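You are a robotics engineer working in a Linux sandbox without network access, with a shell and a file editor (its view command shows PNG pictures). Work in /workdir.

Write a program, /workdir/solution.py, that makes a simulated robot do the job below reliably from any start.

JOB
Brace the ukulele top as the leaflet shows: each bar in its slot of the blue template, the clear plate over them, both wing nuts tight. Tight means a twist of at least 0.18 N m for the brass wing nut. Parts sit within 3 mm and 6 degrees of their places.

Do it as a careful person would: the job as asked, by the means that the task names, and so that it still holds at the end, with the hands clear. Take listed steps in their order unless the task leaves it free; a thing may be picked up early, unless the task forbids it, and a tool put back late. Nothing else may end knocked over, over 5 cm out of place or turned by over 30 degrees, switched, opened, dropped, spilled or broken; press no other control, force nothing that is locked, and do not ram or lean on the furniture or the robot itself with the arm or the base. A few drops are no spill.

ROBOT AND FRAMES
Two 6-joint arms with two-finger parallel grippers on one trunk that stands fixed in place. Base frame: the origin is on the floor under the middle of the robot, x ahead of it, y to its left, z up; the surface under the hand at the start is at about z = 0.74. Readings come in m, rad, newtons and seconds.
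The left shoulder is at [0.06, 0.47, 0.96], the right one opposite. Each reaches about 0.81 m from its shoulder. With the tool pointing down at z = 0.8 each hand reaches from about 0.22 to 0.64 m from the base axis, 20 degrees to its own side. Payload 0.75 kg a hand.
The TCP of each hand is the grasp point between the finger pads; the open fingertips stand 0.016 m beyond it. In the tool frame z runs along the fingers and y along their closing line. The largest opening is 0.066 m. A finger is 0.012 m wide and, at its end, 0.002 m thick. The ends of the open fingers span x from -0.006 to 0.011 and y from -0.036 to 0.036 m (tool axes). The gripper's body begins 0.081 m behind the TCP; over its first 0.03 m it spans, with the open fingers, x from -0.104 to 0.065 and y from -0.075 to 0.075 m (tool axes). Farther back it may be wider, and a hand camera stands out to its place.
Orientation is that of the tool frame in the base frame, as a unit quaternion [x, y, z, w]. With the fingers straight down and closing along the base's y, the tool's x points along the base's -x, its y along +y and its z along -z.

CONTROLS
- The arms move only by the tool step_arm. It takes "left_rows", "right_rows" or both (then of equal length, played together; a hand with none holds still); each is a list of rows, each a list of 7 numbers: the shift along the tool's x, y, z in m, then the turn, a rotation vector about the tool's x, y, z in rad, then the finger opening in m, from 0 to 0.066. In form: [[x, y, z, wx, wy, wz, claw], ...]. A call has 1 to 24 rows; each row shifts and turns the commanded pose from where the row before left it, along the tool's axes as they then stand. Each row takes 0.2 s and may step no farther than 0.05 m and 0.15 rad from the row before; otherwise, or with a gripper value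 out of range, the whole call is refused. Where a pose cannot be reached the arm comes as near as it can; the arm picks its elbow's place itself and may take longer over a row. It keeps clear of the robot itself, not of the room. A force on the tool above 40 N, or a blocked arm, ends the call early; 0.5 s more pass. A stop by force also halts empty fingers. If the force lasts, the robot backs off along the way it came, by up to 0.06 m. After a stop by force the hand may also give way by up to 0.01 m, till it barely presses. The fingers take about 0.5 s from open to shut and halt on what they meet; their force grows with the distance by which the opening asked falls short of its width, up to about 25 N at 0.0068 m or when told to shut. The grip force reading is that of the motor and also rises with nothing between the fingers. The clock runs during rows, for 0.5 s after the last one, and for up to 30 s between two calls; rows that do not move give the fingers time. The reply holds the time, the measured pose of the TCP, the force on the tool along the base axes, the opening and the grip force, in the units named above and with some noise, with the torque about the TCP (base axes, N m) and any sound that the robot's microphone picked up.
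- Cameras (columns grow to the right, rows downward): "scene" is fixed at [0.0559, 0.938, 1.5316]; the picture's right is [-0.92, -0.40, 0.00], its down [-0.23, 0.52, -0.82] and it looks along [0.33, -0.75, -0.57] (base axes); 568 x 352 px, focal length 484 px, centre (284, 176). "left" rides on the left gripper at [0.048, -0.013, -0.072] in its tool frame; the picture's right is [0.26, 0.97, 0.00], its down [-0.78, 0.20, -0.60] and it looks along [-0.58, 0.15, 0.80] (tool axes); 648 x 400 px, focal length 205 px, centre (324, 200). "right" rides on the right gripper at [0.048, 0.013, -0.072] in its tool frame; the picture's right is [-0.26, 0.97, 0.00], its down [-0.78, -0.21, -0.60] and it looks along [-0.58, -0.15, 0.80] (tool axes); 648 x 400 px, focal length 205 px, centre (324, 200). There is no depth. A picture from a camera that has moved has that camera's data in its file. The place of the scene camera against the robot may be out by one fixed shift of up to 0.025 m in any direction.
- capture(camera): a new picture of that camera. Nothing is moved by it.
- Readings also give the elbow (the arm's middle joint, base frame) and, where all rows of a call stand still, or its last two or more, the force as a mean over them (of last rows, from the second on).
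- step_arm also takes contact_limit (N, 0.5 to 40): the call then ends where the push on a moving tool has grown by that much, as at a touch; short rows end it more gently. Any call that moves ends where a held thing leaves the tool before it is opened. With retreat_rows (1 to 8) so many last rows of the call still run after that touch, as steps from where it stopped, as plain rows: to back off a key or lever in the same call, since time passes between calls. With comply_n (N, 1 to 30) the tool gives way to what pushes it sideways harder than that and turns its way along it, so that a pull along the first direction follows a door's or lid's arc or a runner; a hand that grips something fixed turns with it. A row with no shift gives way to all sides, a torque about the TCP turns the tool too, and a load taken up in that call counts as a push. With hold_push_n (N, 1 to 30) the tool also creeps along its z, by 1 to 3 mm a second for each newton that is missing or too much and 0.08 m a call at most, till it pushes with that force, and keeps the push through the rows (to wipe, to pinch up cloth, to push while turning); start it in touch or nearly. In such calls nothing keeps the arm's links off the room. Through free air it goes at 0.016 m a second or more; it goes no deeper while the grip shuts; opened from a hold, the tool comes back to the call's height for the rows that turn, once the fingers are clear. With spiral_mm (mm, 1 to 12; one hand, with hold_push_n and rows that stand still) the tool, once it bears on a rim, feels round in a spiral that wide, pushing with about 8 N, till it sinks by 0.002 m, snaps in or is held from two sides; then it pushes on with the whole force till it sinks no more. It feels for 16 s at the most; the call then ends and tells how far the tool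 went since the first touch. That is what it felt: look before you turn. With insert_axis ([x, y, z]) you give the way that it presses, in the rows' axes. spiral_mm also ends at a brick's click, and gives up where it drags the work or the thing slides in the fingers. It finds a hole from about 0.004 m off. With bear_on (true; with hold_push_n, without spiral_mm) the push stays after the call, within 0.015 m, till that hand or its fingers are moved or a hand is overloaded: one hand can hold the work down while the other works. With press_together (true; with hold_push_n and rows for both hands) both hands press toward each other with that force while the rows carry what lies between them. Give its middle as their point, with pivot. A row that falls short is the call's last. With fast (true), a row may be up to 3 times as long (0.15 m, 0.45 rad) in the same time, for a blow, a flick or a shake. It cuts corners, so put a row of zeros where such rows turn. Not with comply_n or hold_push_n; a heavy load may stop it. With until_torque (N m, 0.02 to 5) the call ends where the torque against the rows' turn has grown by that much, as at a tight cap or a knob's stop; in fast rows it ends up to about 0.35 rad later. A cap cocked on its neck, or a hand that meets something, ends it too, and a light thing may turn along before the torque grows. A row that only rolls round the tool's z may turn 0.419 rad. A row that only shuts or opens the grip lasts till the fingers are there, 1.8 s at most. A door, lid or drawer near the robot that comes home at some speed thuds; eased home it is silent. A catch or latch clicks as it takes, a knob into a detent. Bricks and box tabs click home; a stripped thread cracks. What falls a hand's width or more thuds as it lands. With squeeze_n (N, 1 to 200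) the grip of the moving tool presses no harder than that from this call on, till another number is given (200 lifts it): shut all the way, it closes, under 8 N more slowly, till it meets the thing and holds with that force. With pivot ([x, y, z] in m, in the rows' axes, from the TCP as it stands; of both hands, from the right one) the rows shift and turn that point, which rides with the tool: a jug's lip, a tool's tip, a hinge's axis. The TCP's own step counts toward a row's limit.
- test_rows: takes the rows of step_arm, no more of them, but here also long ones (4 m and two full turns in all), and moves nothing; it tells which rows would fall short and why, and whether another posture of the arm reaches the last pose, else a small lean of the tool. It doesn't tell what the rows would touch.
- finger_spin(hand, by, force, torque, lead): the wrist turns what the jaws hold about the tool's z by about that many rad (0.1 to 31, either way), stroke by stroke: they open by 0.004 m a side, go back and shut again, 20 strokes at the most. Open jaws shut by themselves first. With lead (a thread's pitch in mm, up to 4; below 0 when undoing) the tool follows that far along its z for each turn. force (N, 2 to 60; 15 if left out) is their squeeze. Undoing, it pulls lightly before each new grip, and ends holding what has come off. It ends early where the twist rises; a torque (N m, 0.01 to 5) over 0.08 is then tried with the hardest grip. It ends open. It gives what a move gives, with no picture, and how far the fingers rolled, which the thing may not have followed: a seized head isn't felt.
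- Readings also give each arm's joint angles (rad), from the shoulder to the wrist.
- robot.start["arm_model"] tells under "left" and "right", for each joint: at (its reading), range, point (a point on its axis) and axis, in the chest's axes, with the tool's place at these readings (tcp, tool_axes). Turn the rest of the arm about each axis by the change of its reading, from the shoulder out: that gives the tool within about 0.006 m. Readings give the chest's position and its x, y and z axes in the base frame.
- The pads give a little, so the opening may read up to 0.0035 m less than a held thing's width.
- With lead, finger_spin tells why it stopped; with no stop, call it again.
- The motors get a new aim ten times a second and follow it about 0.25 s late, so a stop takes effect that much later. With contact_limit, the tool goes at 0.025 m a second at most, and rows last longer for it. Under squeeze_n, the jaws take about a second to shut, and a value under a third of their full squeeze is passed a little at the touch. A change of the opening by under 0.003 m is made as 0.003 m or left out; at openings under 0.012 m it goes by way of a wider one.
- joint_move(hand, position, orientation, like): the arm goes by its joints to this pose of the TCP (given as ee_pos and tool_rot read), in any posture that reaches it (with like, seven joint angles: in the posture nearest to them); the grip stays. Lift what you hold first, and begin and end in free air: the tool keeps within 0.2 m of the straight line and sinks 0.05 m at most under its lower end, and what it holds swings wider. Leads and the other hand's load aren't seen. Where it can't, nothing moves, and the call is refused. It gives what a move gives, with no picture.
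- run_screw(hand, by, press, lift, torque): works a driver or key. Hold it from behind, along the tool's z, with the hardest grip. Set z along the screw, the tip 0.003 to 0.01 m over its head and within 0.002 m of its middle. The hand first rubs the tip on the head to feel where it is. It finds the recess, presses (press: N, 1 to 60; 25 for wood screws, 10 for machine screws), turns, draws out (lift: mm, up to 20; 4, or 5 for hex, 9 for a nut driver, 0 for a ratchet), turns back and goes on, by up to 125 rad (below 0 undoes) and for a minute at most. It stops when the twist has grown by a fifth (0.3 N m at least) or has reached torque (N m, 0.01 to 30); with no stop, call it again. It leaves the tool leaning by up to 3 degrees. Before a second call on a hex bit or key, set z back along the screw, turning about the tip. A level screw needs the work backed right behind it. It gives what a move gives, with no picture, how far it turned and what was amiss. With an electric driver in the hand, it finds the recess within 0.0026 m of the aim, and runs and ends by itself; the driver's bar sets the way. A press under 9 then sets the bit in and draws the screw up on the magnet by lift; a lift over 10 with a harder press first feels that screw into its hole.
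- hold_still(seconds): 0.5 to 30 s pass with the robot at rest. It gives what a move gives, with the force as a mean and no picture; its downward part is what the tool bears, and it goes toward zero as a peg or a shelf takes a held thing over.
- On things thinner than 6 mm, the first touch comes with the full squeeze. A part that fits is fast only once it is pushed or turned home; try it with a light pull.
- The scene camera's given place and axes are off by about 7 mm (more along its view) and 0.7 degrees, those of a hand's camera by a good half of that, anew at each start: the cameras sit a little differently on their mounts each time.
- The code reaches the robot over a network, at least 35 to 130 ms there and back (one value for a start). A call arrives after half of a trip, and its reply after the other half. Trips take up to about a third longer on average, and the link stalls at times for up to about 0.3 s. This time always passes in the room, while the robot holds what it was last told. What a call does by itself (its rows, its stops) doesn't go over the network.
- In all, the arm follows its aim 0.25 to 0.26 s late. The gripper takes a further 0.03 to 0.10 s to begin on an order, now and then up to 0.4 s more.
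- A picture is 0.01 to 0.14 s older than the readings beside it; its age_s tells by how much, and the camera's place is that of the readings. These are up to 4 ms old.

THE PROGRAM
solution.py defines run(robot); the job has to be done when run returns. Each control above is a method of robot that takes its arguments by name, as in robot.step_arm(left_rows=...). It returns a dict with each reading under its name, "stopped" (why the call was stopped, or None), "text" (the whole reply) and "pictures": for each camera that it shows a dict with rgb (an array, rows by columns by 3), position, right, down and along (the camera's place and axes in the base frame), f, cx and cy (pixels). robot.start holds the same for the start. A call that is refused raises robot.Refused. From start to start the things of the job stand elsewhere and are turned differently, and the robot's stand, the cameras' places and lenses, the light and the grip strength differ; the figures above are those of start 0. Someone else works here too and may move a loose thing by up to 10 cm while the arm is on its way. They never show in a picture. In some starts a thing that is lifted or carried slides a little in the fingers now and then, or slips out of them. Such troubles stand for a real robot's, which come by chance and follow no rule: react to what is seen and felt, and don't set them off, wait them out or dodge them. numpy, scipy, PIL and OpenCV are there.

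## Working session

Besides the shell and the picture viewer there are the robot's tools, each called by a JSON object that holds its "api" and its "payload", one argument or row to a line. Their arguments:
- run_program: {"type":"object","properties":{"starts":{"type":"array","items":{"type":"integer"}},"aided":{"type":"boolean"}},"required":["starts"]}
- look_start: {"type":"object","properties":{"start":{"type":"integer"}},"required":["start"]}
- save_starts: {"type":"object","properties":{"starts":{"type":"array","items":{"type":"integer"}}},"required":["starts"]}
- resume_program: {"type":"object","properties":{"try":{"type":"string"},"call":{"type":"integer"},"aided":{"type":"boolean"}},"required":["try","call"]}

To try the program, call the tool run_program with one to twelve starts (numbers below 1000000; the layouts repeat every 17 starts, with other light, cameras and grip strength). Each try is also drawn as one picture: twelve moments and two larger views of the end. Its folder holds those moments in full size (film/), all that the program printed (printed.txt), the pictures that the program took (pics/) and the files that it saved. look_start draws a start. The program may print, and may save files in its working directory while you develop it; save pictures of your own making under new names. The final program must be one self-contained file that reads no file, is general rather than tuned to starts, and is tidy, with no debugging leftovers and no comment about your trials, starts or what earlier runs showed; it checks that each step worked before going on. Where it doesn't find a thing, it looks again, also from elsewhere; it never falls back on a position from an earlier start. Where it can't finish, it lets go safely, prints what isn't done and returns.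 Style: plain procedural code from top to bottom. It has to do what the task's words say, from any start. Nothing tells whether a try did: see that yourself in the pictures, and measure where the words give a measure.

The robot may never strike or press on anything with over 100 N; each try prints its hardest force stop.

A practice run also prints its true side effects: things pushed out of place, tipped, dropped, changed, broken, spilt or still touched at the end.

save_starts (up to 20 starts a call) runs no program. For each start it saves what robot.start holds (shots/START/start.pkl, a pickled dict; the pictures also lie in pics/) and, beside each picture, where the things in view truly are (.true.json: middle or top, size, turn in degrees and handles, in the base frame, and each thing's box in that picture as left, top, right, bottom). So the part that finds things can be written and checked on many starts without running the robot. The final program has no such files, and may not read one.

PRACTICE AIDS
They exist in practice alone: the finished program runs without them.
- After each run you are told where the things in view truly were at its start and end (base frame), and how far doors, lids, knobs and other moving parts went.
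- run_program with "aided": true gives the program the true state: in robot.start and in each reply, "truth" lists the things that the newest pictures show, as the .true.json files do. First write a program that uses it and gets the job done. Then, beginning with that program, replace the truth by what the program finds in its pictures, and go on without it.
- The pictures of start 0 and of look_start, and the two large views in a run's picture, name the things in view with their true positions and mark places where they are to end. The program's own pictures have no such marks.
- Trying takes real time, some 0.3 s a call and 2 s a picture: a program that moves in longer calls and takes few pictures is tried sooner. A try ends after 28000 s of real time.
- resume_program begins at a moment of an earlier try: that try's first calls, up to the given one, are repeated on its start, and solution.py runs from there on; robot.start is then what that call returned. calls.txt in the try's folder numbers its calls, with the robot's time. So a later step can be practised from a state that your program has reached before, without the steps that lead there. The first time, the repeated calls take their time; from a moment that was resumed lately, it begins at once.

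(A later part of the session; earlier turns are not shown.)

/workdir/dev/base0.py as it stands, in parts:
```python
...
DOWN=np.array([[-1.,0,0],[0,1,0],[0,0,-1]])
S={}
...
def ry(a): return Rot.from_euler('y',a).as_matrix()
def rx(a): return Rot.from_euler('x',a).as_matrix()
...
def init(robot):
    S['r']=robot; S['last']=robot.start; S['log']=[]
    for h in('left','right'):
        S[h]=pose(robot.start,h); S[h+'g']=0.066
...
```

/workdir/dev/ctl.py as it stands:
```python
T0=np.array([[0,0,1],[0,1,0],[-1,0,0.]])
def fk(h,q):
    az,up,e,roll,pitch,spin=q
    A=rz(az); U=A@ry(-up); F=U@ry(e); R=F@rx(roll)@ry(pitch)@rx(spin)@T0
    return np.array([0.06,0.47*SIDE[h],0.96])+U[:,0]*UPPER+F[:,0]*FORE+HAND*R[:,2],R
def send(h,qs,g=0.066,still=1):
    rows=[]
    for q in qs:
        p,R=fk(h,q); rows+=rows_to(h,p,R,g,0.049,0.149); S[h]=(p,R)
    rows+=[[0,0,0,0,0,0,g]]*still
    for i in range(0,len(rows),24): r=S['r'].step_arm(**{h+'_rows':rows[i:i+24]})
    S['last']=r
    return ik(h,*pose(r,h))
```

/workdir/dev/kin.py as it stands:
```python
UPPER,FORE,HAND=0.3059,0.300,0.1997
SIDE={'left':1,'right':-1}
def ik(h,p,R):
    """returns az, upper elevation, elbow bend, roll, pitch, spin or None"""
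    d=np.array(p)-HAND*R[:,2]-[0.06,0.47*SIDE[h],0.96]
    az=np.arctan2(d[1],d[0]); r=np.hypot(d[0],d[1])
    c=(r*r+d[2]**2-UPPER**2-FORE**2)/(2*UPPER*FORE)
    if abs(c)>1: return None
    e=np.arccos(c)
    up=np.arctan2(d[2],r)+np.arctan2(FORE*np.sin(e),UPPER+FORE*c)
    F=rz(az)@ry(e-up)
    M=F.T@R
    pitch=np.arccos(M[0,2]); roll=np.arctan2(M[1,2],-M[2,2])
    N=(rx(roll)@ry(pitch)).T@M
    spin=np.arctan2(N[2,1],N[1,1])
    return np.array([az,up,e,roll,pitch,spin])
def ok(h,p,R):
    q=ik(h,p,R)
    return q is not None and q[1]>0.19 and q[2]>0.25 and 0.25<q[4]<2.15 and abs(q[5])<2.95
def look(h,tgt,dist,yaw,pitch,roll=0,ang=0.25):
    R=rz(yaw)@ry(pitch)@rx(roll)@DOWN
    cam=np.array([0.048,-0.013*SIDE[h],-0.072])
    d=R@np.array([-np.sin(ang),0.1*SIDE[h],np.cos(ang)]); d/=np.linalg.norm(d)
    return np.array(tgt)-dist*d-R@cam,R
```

{"api": "run_program", "payload": {
  "starts": [0]
}}

```text
start 0: the program ran to its end; ended at 102 s after 97 calls; force stops 0; side effects: none; picture: runs/006_start0/film.png
truly, at the start (base frame, m): long cross bar middle [0.618, 0.173, 0.753], turned -90.0 degrees; short cross bar middle [0.573, 0.173, 0.753], turned -90.0 degrees; long brace middle [0.52, 0.203, 0.753], turned 81.0 degrees; long brace middle [0.483, 0.173, 0.753], turned -90.0 degrees; long brace middle [0.438, 0.173, 0.753], turned -90.0 degrees; short brace middle [0.393, 0.173, 0.753], turned -90.0 degrees; short brace middle [0.316, 0.182, 0.753], turned 59.0 degrees; clear clamping plate middle [0.588, -0.065, 0.76], turned -90.0 degrees; brass wing nut middle [0.341, -0.271, 0.755], turned -61.0 degrees; brass wing nut middle [0.612, -0.258, 0.755], turned 76.0 degrees; bracing jig middle [0.413, -0.065, 0.777], turned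 -90.0 degrees; green job board middle [0.473, -0.035, 0.743], turned -90.0 degrees; fret wax bottle middle [0.383, 0.275, 0.766], turned -90.0 degrees; fretboard oil bottle middle [0.458, 0.275, 0.78], turned -90.0 degrees; string cleaner bottle middle [0.528, 0.275, 0.782], turned -90.0 degrees; guitar polish bottle middle [0.603, 0.275, 0.79], turned -90.0 degrees
truly, at the end (base frame, m): long cross bar middle [0.618, 0.173, 0.753], turned -90.0 degrees; short cross bar middle [0.573, 0.173, 0.753], turned -90.0 degrees; long brace middle [0.52, 0.203, 0.753], turned 81.0 degrees; long brace middle [0.483, 0.173, 0.753], turned -90.0 degrees; long brace middle [0.438, 0.173, 0.753], turned -90.0 degrees; short brace middle [0.393, 0.173, 0.753], turned -90.0 degrees; short brace middle [0.316, 0.182, 0.753], turned 59.0 degrees; clear clamping plate middle [0.588, -0.065, 0.76], turned -90.0 degrees; brass wing nut middle [0.341, -0.271, 0.755], turned -61.0 degrees; brass wing nut middle [0.612, -0.258, 0.755], turned 76.0 degrees; fret wax bottle middle [0.383, 0.275, 0.766], turned -90.0 degrees; fretboard oil bottle middle [0.458, 0.275, 0.78], turned -90.0 degrees; bracing jig middle [0.413, -0.065, 0.777], turned -90.0 degrees; green job board middle [0.473, -0.035, 0.743], turned -90.0 degrees; string cleaner bottle middle [0.528, 0.275, 0.782], turned -90.0 degrees; guitar polish bottle middle [0.603, 0.275, 0.79], turned -90.0 degrees
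left cmd [0.4  0.15 0.9 ] err mm [-0.3 -1.7 -5.9] deg [ 0.46  0.23 -0.11] F [6.1, -6.1, -1.6] gap 0.0659 stop None t 93.6 pics []
left cmd [0.4  0.15 0.9 ] err mm [-2.2 -0.1 -6.1] deg [ 0.8   0.57 -0.11] F [5.3, -4.9, -2.3] gap 0.0 stop None t 94.8 pics []
left cmd [0.36 0.14 0.8 ] err mm [ 4.2 -3.6  7.3] deg [-0.23 -0.34 -0.11] F [0.6, -0.6, 2.0] gap 0.0 stop None t 96.1 pics []
left cmd [0.36 0.14 0.74] err mm [ 4.1 -3.8 22.9] deg [-0.34 -0.34 -0.11] F [-1.0, 1.6, 1.7] gap 0.0 stop stopped in row 2 (left hand): the force on the tool changed by as much as was asked; the commanded pose now lies on the row's line, as far along as the tool got t 98.9 pics []
0, 0.0001, 0.9599]
chest axes: [[1.0, 0.0, 0.0001], [0.0, 1.0, 0.0], [-0.0001, 0.0, 1.0]]
stopped in row 2 (left hand): the force on the tool changed by as much as was asked; the commanded pose now lies on the row's line, as far along as the tool got
[0.3641, 0.1362, 0.763]
[0.3641, 0.1362, 0.763]
[0.3612, 0.1399, 0.7946]
```

```bash
cd /workdir; python3 -c "
import numpy as np
np.set_printoptions(linewidth=200,suppress=True,precision=2)
o=np.load('runs/006_start0/out.npy'); n=len(o)//2
print(np.c_[o[:n],o[n:,1:]])"
```

```text
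[[ 1.    1.19 -0.11 -0.46 -0.02  2.11  1.08  1.35 -0.5  -1.74 -0.73  3.82  1.7 ]
 [ 1.5   1.93 -0.12  0.29 -0.03  2.2   1.75  1.78 -0.43 -1.37 -0.34  3.54  1.54]
 [ 2.    1.99  0.49  1.03  1.13  2.19  1.83  1.99 -0.44 -0.46  1.46  3.72  1.9 ]
 [ 2.1   1.99  0.62  1.43  1.51  2.55  1.71  1.81 -0.27 -0.11  2.75  3.69  1.69]
 [ 2.2   2.02  0.77  1.64  1.51  2.05  1.74  1.85 -0.19  0.01  2.74  3.67  1.72]
 [ 2.3   2.15  0.82  1.7   2.28  3.1   2.01  2.08  0.09  0.67  2.37  3.97  2.06]
 [ 2.4   2.05  0.88  1.79  2.66  2.85  1.8   2.44  0.27  0.98  2.23  3.85  2.44]
 [ 2.4   2.08  0.88  1.73  2.66  2.97  1.83  2.45  0.31  1.08  2.23  3.8   2.44]
 [ 2.4   2.08  0.88  1.62  2.66  3.17  1.84  2.45  0.33  1.06  2.23  3.88  2.44]
 [ 1.4   1.96  0.84  1.45  2.65  3.4   1.33  1.95  0.39  1.24  2.33  3.19  1.95]
 [ 0.8   1.24  0.75  0.98  2.26  3.28  1.21  1.07  0.29  0.6   1.83  3.2   0.53]
 [ 0.6   1.21  0.79  0.87  1.89  2.82  1.7   1.23  0.35  0.3   0.26  2.7   1.24]
 [ 0.4   0.8   0.61  0.47  2.28  2.32  0.8   0.98  0.24 -0.44  0.74  3.53  0.85]
 [ 0.3   0.57  0.49  0.21  1.9   2.24  0.72  0.94  0.21 -0.48  0.75  3.53  0.81]
 [ 0.2   0.41  0.51  0.25  2.29  1.96  0.45  0.94  0.17 -0.59  0.76  3.63  0.81]
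 [ 0.1   0.25  0.34  0.05  1.9   2.16  0.43  1.01 -0.03 -0.74  0.35  3.65  1.01]
 [ 0.    0.29  0.09 -0.26  1.9   2.04  0.47  0.87 -0.09 -0.84  0.41  3.17  0.46]
 [-0.1   0.01 -0.08 -0.58  1.89  2.19  0.21  0.97 -0.43 -1.22 -0.1   3.24  1.14]
 [-0.2   0.1  -0.05 -0.56 -0.01  1.47  0.49  0.84 -0.41 -1.15  0.33  2.9   0.86]
 [-0.3   0.1  -0.05 -0.56 -0.01  1.47  0.49  0.29 -0.45 -1.03  0.18  2.83  0.42]
 [-0.4  -0.02 -0.22 -0.7   0.37  1.5   0.26  0.27 -0.4  -0.88  0.1   2.17  0.43]
 [-0.5   0.07 -0.17 -0.58 -0.01  1.15  0.47 -0.08 -0.83 -1.54 -0.04  2.55 -0.24]
 [-0.5   0.04 -0.2  -0.61 -0.01  1.13  0.44 -0.12 -0.88 -1.71 -0.02  2.74 -0.28]
 [ 0.5  -0.06 -0.22 -0.53  0.37  1.18  0.23 -0.21 -0.87 -1.67  0.39  2.93 -0.1 ]
 [ 1.    0.77 -0.16  0.09 -0.03  0.94  0.7   0.28 -0.86 -1.43  2.05  3.93  0.16]
 [ 1.2   1.03 -0.22  0.17 -0.03  1.13  0.94  0.36 -0.84 -1.43  2.01  4.48  0.65]
 [ 1.4   1.   -0.11  0.66  0.34  1.27  0.79  0.41 -0.77 -0.8   2.09  4.01  0.66]
 [ 1.5   1.09  0.13  1.1   0.73  0.83  0.74  0.76 -0.76 -0.49  1.76  4.23  0.69]
 [ 1.6   1.12  0.09  0.87  1.88  1.94  0.81  0.6  -0.64 -0.44  2.2   4.16  0.39]
 [ 1.7   1.12  0.11  0.85  1.88  2.04  0.81  1.13 -0.31  0.37  1.62  3.8   1.06]
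 [ 1.8   1.28  0.29  1.14  2.27  1.73  0.83  1.2  -0.36  0.15  1.68  4.65  1.11]
 [ 1.9   1.28  0.3   1.13  2.27  1.78  0.83  1.24 -0.23  0.07  2.03  4.88  1.02]
 [ 2.    1.44  0.38  1.21  1.88  2.07  1.1   1.24 -0.22  0.06  2.03  4.92  1.02]
 [ 1.    1.47  0.47  1.27  1.88  2.21  0.73  1.18 -0.2   0.05  1.87  3.92  1.03]
 [ 1.    1.48  0.43  1.09  1.88  2.43  0.73  1.25 -0.18  0.06  1.47  3.73  0.82]
 [ 1.    1.31  0.46  1.11  2.26  2.24  0.47  1.12 -0.12  0.23  1.9   3.29  0.55]
 [ 9.    1.38  0.39  0.75  1.88  2.47  0.65  1.21 -0.05  0.22  1.86  3.51  0.65]
 [ 9.    1.28  0.43  0.64  1.89  2.27  0.56  1.26 -0.05  0.03  1.37  3.62  0.87]
 [-2.   -1.15 -1.71 -1.83 -1.18 -0.42 -0.25 -2.01 -2.18 -2.95 -1.86  1.17 -1.33]
 [ 2.    1.67  0.17  0.51  1.88  2.84  0.91  1.45 -0.22 -0.09  1.95  4.15  0.43]
 [-2.   -1.71 -2.11 -2.3  -0.84  0.68 -0.87 -2.56 -2.26 -2.93 -1.93  1.73 -1.8 ]
 [ 2.    2.48 -0.1   0.32  1.13  2.47  1.48  1.49  0.09  1.3   0.63  1.63  0.52]
 [ 0.    0.68 -0.17  0.05  0.73  1.49  0.38 -0.63 -0.03 -0.12  1.51  2.18 -1.29]
 [ 0.    0.77 -0.16  0.09  0.35  1.2   0.58 -0.67 -0.08 -0.29  1.52  2.37 -1.32]]
```

```bash
cd /workdir; cat >> dev/ctl.py <<'E'
def jac(h,q):
    p=fk(h,q)[0]; return np.array([(fk(h,q+1e-6*e)[0]-p)/1e-6 for e in np.eye(6)]).T
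def joints(h,r):
    j=r[h+'_joint angles']; q=np.array([-SIDE[h]*j[0],np.pi/2-0.1974-j[1],j[3]-0.1974,j[4],j[5],j[6]])
    return q
E
cat dev/base0.py dev/kin.py dev/ctl.py - > solution.py <<'E'
def run(robot):
    init(robot); out=[]
    h='left'
    def rec(tag,qc):
        r=S['last']; out.append((tag,qc.copy(),{k:v for k,v in r.items() if k.startswith(h)}))
    for p,R in (([0.40,0.12,0.86],DOWN),([0.53,0.08,0.84],ry(-0.25)@rx(-0.2)@DOWN)):
        qc=ik(h,p,R); send(h,[qc]); rec('go',qc)
        for i in range(4): send(h,[qc],still=0); rec('same',qc)
        for i in range(3): S['last']=robot.hold_still(seconds=1); rec('hold',qc)
        for j,st,n in ((0,1.5,10),(1,3,14),(2,3,12)):
            for d in [1]*n+[-1]*n:
                qc[j]+=d*st*1e-3; send(h,[qc],still=0); rec(j,qc)
    pickle.dump(out,open('out.pkl','wb'))
E
```

```text
(no output)
```

{"api": "run_program", "payload": {
  "starts": [0],
  "aided": true
}}

```text
start 0: the program ran to its end; ended at 143 s after 160 calls; force stops 0; side effects: none; picture: runs/007_start0/film.png
truly, at the start (base frame, m): long cross bar middle [0.618, 0.173, 0.753], turned -90.0 degrees; short cross bar middle [0.573, 0.173, 0.753], turned -90.0 degrees; long brace middle [0.52, 0.203, 0.753], turned 81.0 degrees; long brace middle [0.483, 0.173, 0.753], turned -90.0 degrees; long brace middle [0.438, 0.173, 0.753], turned -90.0 degrees; short brace middle [0.393, 0.173, 0.753], turned -90.0 degrees; short brace middle [0.316, 0.182, 0.753], turned 59.0 degrees; clear clamping plate middle [0.588, -0.065, 0.76], turned -90.0 degrees; brass wing nut middle [0.341, -0.271, 0.755], turned -61.0 degrees; brass wing nut middle [0.612, -0.258, 0.755], turned 76.0 degrees; bracing jig middle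 [0.413, -0.065, 0.777], turned -90.0 degrees; green job board middle [0.473, -0.035, 0.743], turned -90.0 degrees; fret wax bottle middle [0.383, 0.275, 0.766], turned -90.0 degrees; fretboard oil bottle middle [0.458, 0.275, 0.78], turned -90.0 degrees; string cleaner bottle middle [0.528, 0.275, 0.782], turned -90.0 degrees; guitar polish bottle middle [0.603, 0.275, 0.79], turned -90.0 degrees
truly, at the end (base frame, m): long cross bar middle [0.618, 0.173, 0.753], turned -90.0 degrees; short cross bar middle [0.573, 0.173, 0.753], turned -90.0 degrees; long brace middle [0.52, 0.203, 0.753], turned 81.0 degrees; long brace middle [0.483, 0.173, 0.753], turned -90.0 degrees; long brace middle [0.438, 0.173, 0.753], turned -90.0 degrees; short brace middle [0.393, 0.173, 0.753], turned -90.0 degrees; short brace middle [0.316, 0.182, 0.753], turned 59.0 degrees; clear clamping plate middle [0.588, -0.065, 0.76], turned -90.0 degrees; brass wing nut middle [0.341, -0.271, 0.755], turned -61.0 degrees; brass wing nut middle [0.612, -0.258, 0.755], turned 76.0 degrees; green job board middle [0.473, -0.035, 0.743], turned -90.0 degrees; bracing jig middle [0.413, -0.065, 0.777], turned -90.0 degrees; string cleaner bottle middle [0.528, 0.275, 0.782], turned -90.0 degrees; guitar polish bottle middle [0.603, 0.275, 0.79], turned -90.0 degrees; fretboard oil bottle middle [0.458, 0.275, 0.78], turned -90.0 degrees; bracing leaflet middle [0.753, -0.035, 0.873], turned -90.0 degrees
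```

```bash
cd /workdir; cat dev/base0.py dev/kin.py dev/ctl.py - > /tmp/k.py <<'E'
np.set_printoptions(linewidth=200,suppress=True,precision=1)
O=pickle.load(open('runs/007_start0/out.pkl','rb')); h='left'
for t,qc,r in O[:80]:
    if t=='go': Q=qc
    q=joints(h,r); p=np.array(r['left_ee_pos']); J=jac(h,q)
    d=p-fk(h,q)[0]; q2=q+np.linalg.solve(J.T@J/.1e-3**2+np.eye(6)/.5e-3**2,J.T@d/.1e-3**2)
    print(t,(qc-Q)[:3]*1e3,(q2-Q)*1e3,(p-fk(h,Q)[0])*1e3)
E
python3 /tmp/k.py | tr -s ' '
```

```text
go [0. 0. 0.] [ 0.9 -3.4 -10.3 1.6 17.1 1593.9] [0. 0.9 1.2]
same [0. 0. 0.] [ 1. -3.6 -10.7 1.7 15.7 1593.9] [0.4 0.6 1.2]
same [0. 0. 0.] [ 1. -4.2 -11.4 1.7 15.8 1593.9] [0.5 0.5 1.2]
same [0. 0. 0.] [ 0.8 -4.4 -11.9 1.6 15.4 1593.9] [0.6 0.2 1.2]
same [0. 0. 0.] [ 0.8 -5. -13. 1.6 15.8 1593.9] [0.7 0.1 1.2]
hold [0. 0. 0.] [ 0.8 -5.2 -13.4 1.6 15.4 1593.9] [ 0.9 -0.1 1.2]
hold [0. 0. 0.] [ 0.8 -5.5 -14.1 1.6 15.5 1593.9] [ 1. -0.2 1.2]
hold [0. 0. 0.] [ 1.1 -5.4 -14.2 1.7 15.4 1593.9] [ 1.2 -0.1 1.3]
0 [1.5 0. 0. ] [ 1. -5.7 -14.6 1.7 15.4 1595.9] [ 1.2 -0.2 1.3]
0 [3. 0. 0.] [ 1. -5.4 -14.2 1.7 13.9 1595.9] [ 1.3 -0.3 1.4]
0 [4.5 0. 0. ] [ 1.1 -5.6 -14.3 1.7 13.7 1598.9] [ 1.4 -0.3 1.3]
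0 [6. 0. 0.] [ 3.1 -5.3 -14.5 1.7 13.6 1598.9] [2.2 0.3 1.5]
0 [7.5 0. 0. ] [ 5.3 -5.9 -14.7 -0.2 13.3 1598.9] [2.8 0.7 1.2]
0 [9. 0. 0.] [ 5.4 -6.2 -14.5 -0.2 13.3 1598.9] [2.8 0.8 1. ]
0 [10.5 0. 0. ] [ 7.5 -6.3 -12.2 -0.1 10.2 1598.9] [3.3 1.8 0.3]
0 [12. 0. 0.] [ 9.3 -6.2 -10.5 0.2 10. 1597.9] [ 3.7 2.8 -0.1]
0 [13.5 0. 0. ] [ 10.3 -6.1 -8.9 -0.2 8.8 1600.9] [ 3.8 3.2 -0.5]
0 [15. 0. 0.] [ 10.9 -6.1 -8.8 -0. 8.9 1600.9] [ 4. 3.5 -0.5]
0 [13.5 0. 0. ] [ 10.9 -6.1 -8.8 -0. 8.9 1600.9] [ 4. 3.5 -0.5]
0 [12. 0. 0.] [ 11. -6. -8.7 0. 9. 1600.9] [ 4. 3.6 -0.5]
0 [10.5 0. 0. ] [ 11. -6.1 -8.9 0. 8.8 1602.9] [ 4.1 3.5 -0.5]
0 [9. 0. 0.] [ 11. -5.9 -8.9 0. 8.9 1598.9] [ 4.1 3.5 -0.4]
0 [7.5 0. 0. ] [ 9.4 -6.1 -9.2 0.2 9.6 1598.9] [ 3.6 3. -0.4]
0 [6. 0. 0.] [ 7.8 -6. -9.4 -0. 9.4 1598.9] [ 3.1 2.3 -0.3]
0 [4.5 0. 0. ] [ 5.8 -5.8 -9. -0. 9.8 1598.9] [ 2.2 1.8 -0.3]
0 [3. 0. 0.] [ 4.5 -5.8 -9. 0.2 9.8 1600.9] [ 1.8 1.4 -0.3]
0 [1.5 0. 0. ] [ 4.2 -5.8 -9. 0.1 9.8 1600.9] [ 1.7 1.3 -0.3]
0 [0. 0. 0.] [ 0.9 -6.2 -9. -0. 9.7 1602.9] [ 0.5 0.1 -0.5]
1 [0. 3. 0.] [ 0.9 -6.3 -9. -0. 9.6 1602.9] [ 0.5 0.1 -0.6]
1 [0. 6. 0.] [ 0.9 -6.2 -8.7 -0. 8.9 1602.9] [ 0.5 0.1 -0.6]
1 [0. 9. 0.] [ 0.9 -6.2 -8.7 -0. 8.9 1602.9] [ 0.5 0.1 -0.6]
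1 [ 0. 12. 0.] [ 1. -6. -8.6 0. 9. 1602.9] [ 0.5 0.2 -0.5]
1 [ 0. 15. 0.] [ 2. -6.2 -8.7 -1.6 4.9 1602.9] [ 1.3 -0.2 -0.6]
1 [ 0. 18. 0.] [ 1.9 -5.9 -8.4 -1.6 5.3 1602.9] [ 1.1 -0.1 -0.5]
1 [ 0. 21. 0.] [ 2. -5.2 -8. -1.6 7.4 1602.9] [ 0.8 0.3 -0.3]
1 [ 0. 24. 0.] [ 2.2 2.4 -8.1 -1.5 6.9 1598.9] [ 1.6 -0.3 3.5]
1 [ 0. 27. 0.] [ 2.2 2.8 -8.1 -1.5 7. 1598.9] [ 1.6 -0.3 3.7]
1 [ 0. 30. 0.] [ 2. 5.3 -7.7 -1.6 8.6 1598.9] [ 1.4 -0.3 4.7]
1 [ 0. 33. 0.] [ 2. 10.7 -7.3 -1.6 7.2 1598.9] [ 1.8 -0.7 7.3]
1 [ 0. 36. 0.] [ 2. 10.9 -7.7 -1.6 8.9 1598.9] [ 1.7 -0.6 7.5]
1 [ 0. 39. 0.] [ 1.8 13.7 -7.5 -1.7 9. 1598.9] [ 1.7 -0.8 8.8]
1 [ 0. 42. 0.] [ 1.8 15.7 -7.7 -1.7 8.9 1600.9] [ 1.9 -1. 9.8]
1 [ 0. 39. 0.] [ 1.8 16.4 -7.6 -1.6 7.2 1600.9] [ 2.1 -1.2 10.2]
1 [ 0. 36. 0.] [ 2.1 16.5 -7.6 -2.5 5.3 1600.9] [ 2.4 -1.5 10.3]
1 [ 0. 33. 0.] [ 2. 16.7 -7.7 -2.6 7.2 1600.9] [ 2.1 -1.3 10.4]
1 [ 0. 30. 0.] [ 2.1 17.4 -7.2 -2.5 5.1 1600.9] [ 2.4 -1.5 10.5]
1 [ 0. 27. 0.] [ 2.1 17.4 -7. -2.5 3.3 1600.9] [ 2.6 -1.7 10.5]
1 [ 0. 24. 0.] [ 2.1 17.4 -7.2 -2.5 5.1 1600.9] [ 2.4 -1.5 10.5]
1 [ 0. 21. 0.] [ 2.2 17.3 -7.3 -2.5 5. 1600.9] [ 2.5 -1.5 10.5]
1 [ 0. 18. 0.] [ 2.2 17.3 -6.9 -2.5 3.3 1600.9] [ 2.6 -1.6 10.4]
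1 [ 0. 15. 0.] [ 1.8 14.5 -7.7 -1.7 10.2 1600.9] [ 1.6 -0.7 9.3]
1 [ 0. 12. 0.] [ 1.7 13.4 -7.7 -1.7 10.1 1600.9] [ 1.5 -0.7 8.8]
1 [0. 9. 0.] [ 1.8 13.5 -7.4 -1.6 3.4 1600.9] [ 2.4 -1.5 8.8]
1 [0. 6. 0.] [ 0.7 9. -6.9 -0.1 3.6 1600.9] [ 1.7 -1.3 6.4]
1 [0. 3. 0.] [ 0.4 8.9 -5.5 -0.2 2.1 1598.9] [ 1.5 -1.4 5.9]
1 [0. 0. 0.] [ 1.8 5.9 -5.6 -0. 2. 1598.9] [ 1.9 -0.7 4.5]
2 [0. 0. 3.] [ 1.6 3.8 -4.5 -0.1 6.3 1598.9] [0.9 0.1 3.1]
2 [0. 0. 6.] [ 1.7 3.8 -4.1 -0.1 6.5 1598.9] [0.8 0.3 3. ]
2 [0. 0. 9.] [ 2.2 3.8 -1.2 0.1 6.5 1598.9] [0.4 1.2 2.2]
2 [ 0. 0. 12.] [ 1.8 3.3 5. -0. 2.3 1598.9] [-0.7 2. 0.4]
2 [ 0. 0. 15.] [ 1.7 1.3 7.8 -0.1 9.7 1598.9] [-2.5 3.7 -1.4]
2 [ 0. 0. 18.] [ 1.8 0.8 13.4 -0. 2. 1598.9] [-2.7 4. -3.2]
2 [ 0. 0. 21.] [ 3.4 1.1 14.7 -2.4 1.6 1600.9] [-2.5 4.5 -3.4]
2 [ 0. 0. 24.] [ 3. 1. 15.2 -1.6 2.9 1600.9] [-2.9 4.8 -3.6]
2 [ 0. 0. 27.] [ 2.9 1. 16.7 -1.6 2.5 1600.9] [-3.2 5. -4. ]
2 [ 0. 0. 30.] [ 2.6 0.4 18. -1.7 3.2 1600.9] [-3.9 5.4 -4.7]
2 [ 0. 0. 33.] [ 2.6 0.5 27.9 -1.7 0.2 1600.9] [-5.7 7.3 -7.3]
2 [ 0. 0. 36.] [ 1.5 0.5 29. -0.2 4.5 1600.9] [-6.7 7.8 -7.6]
2 [ 0. 0. 33.] [ 1.5 0.6 29.1 -0.1 9.6 1600.9] [-7.4 8.6 -7.5]
2 [ 0. 0. 30.] [ 1.7 0.5 28.5 -0.1 5.6 1595.9] [-6.8 8.1 -7.4]
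2 [ 0. 0. 27.] [ 1.5 -0.4 22.5 -0.2 10.4 1595.9] [-6.2 7.3 -6.1]
2 [ 0. 0. 24.] [ 1.5 -0.4 21.8 -0.1 2.8 1595.9] [-4.9 6. -6. ]
2 [ 0. 0. 21.] [ 1.3 -0.5 21.6 -0.2 4.6 1595.9] [-5.2 6.1 -6. ]
2 [ 0. 0. 18.] [ 1.3 -0.9 20.4 -0.2 5.1 1595.9] [-5.1 6. -5.9]
2 [ 0. 0. 15.] [ 1.3 -0.8 20.2 -0.2 5. 1595.9] [-5. 5.9 -5.8]
2 [ 0. 0. 12.] [ 1.7 -0.9 9.9 -0.1 8.7 1595.9] [-3. 4.2 -3.1]
2 [0. 0. 9.] [ 1.6 -1.3 8.6 -0.1 10.1 1595.9] [-3. 4.1 -2.9]
2 [0. 0. 6.] [ 1.7 -1.2 8.2 -0.1 9.8 1595.9] [-2.8 4. -2.8]
2 [0. 0. 3.] [ 1.6 -1.6 3.5 -0.1 9.8 1595.9] [-1.8 2.9 -1.7]
2 [0. 0. 0.] [ 1.6 -1.7 -1.5 -0.1 9.9 1595.9] [-0.7 1.8 -0.4]
```

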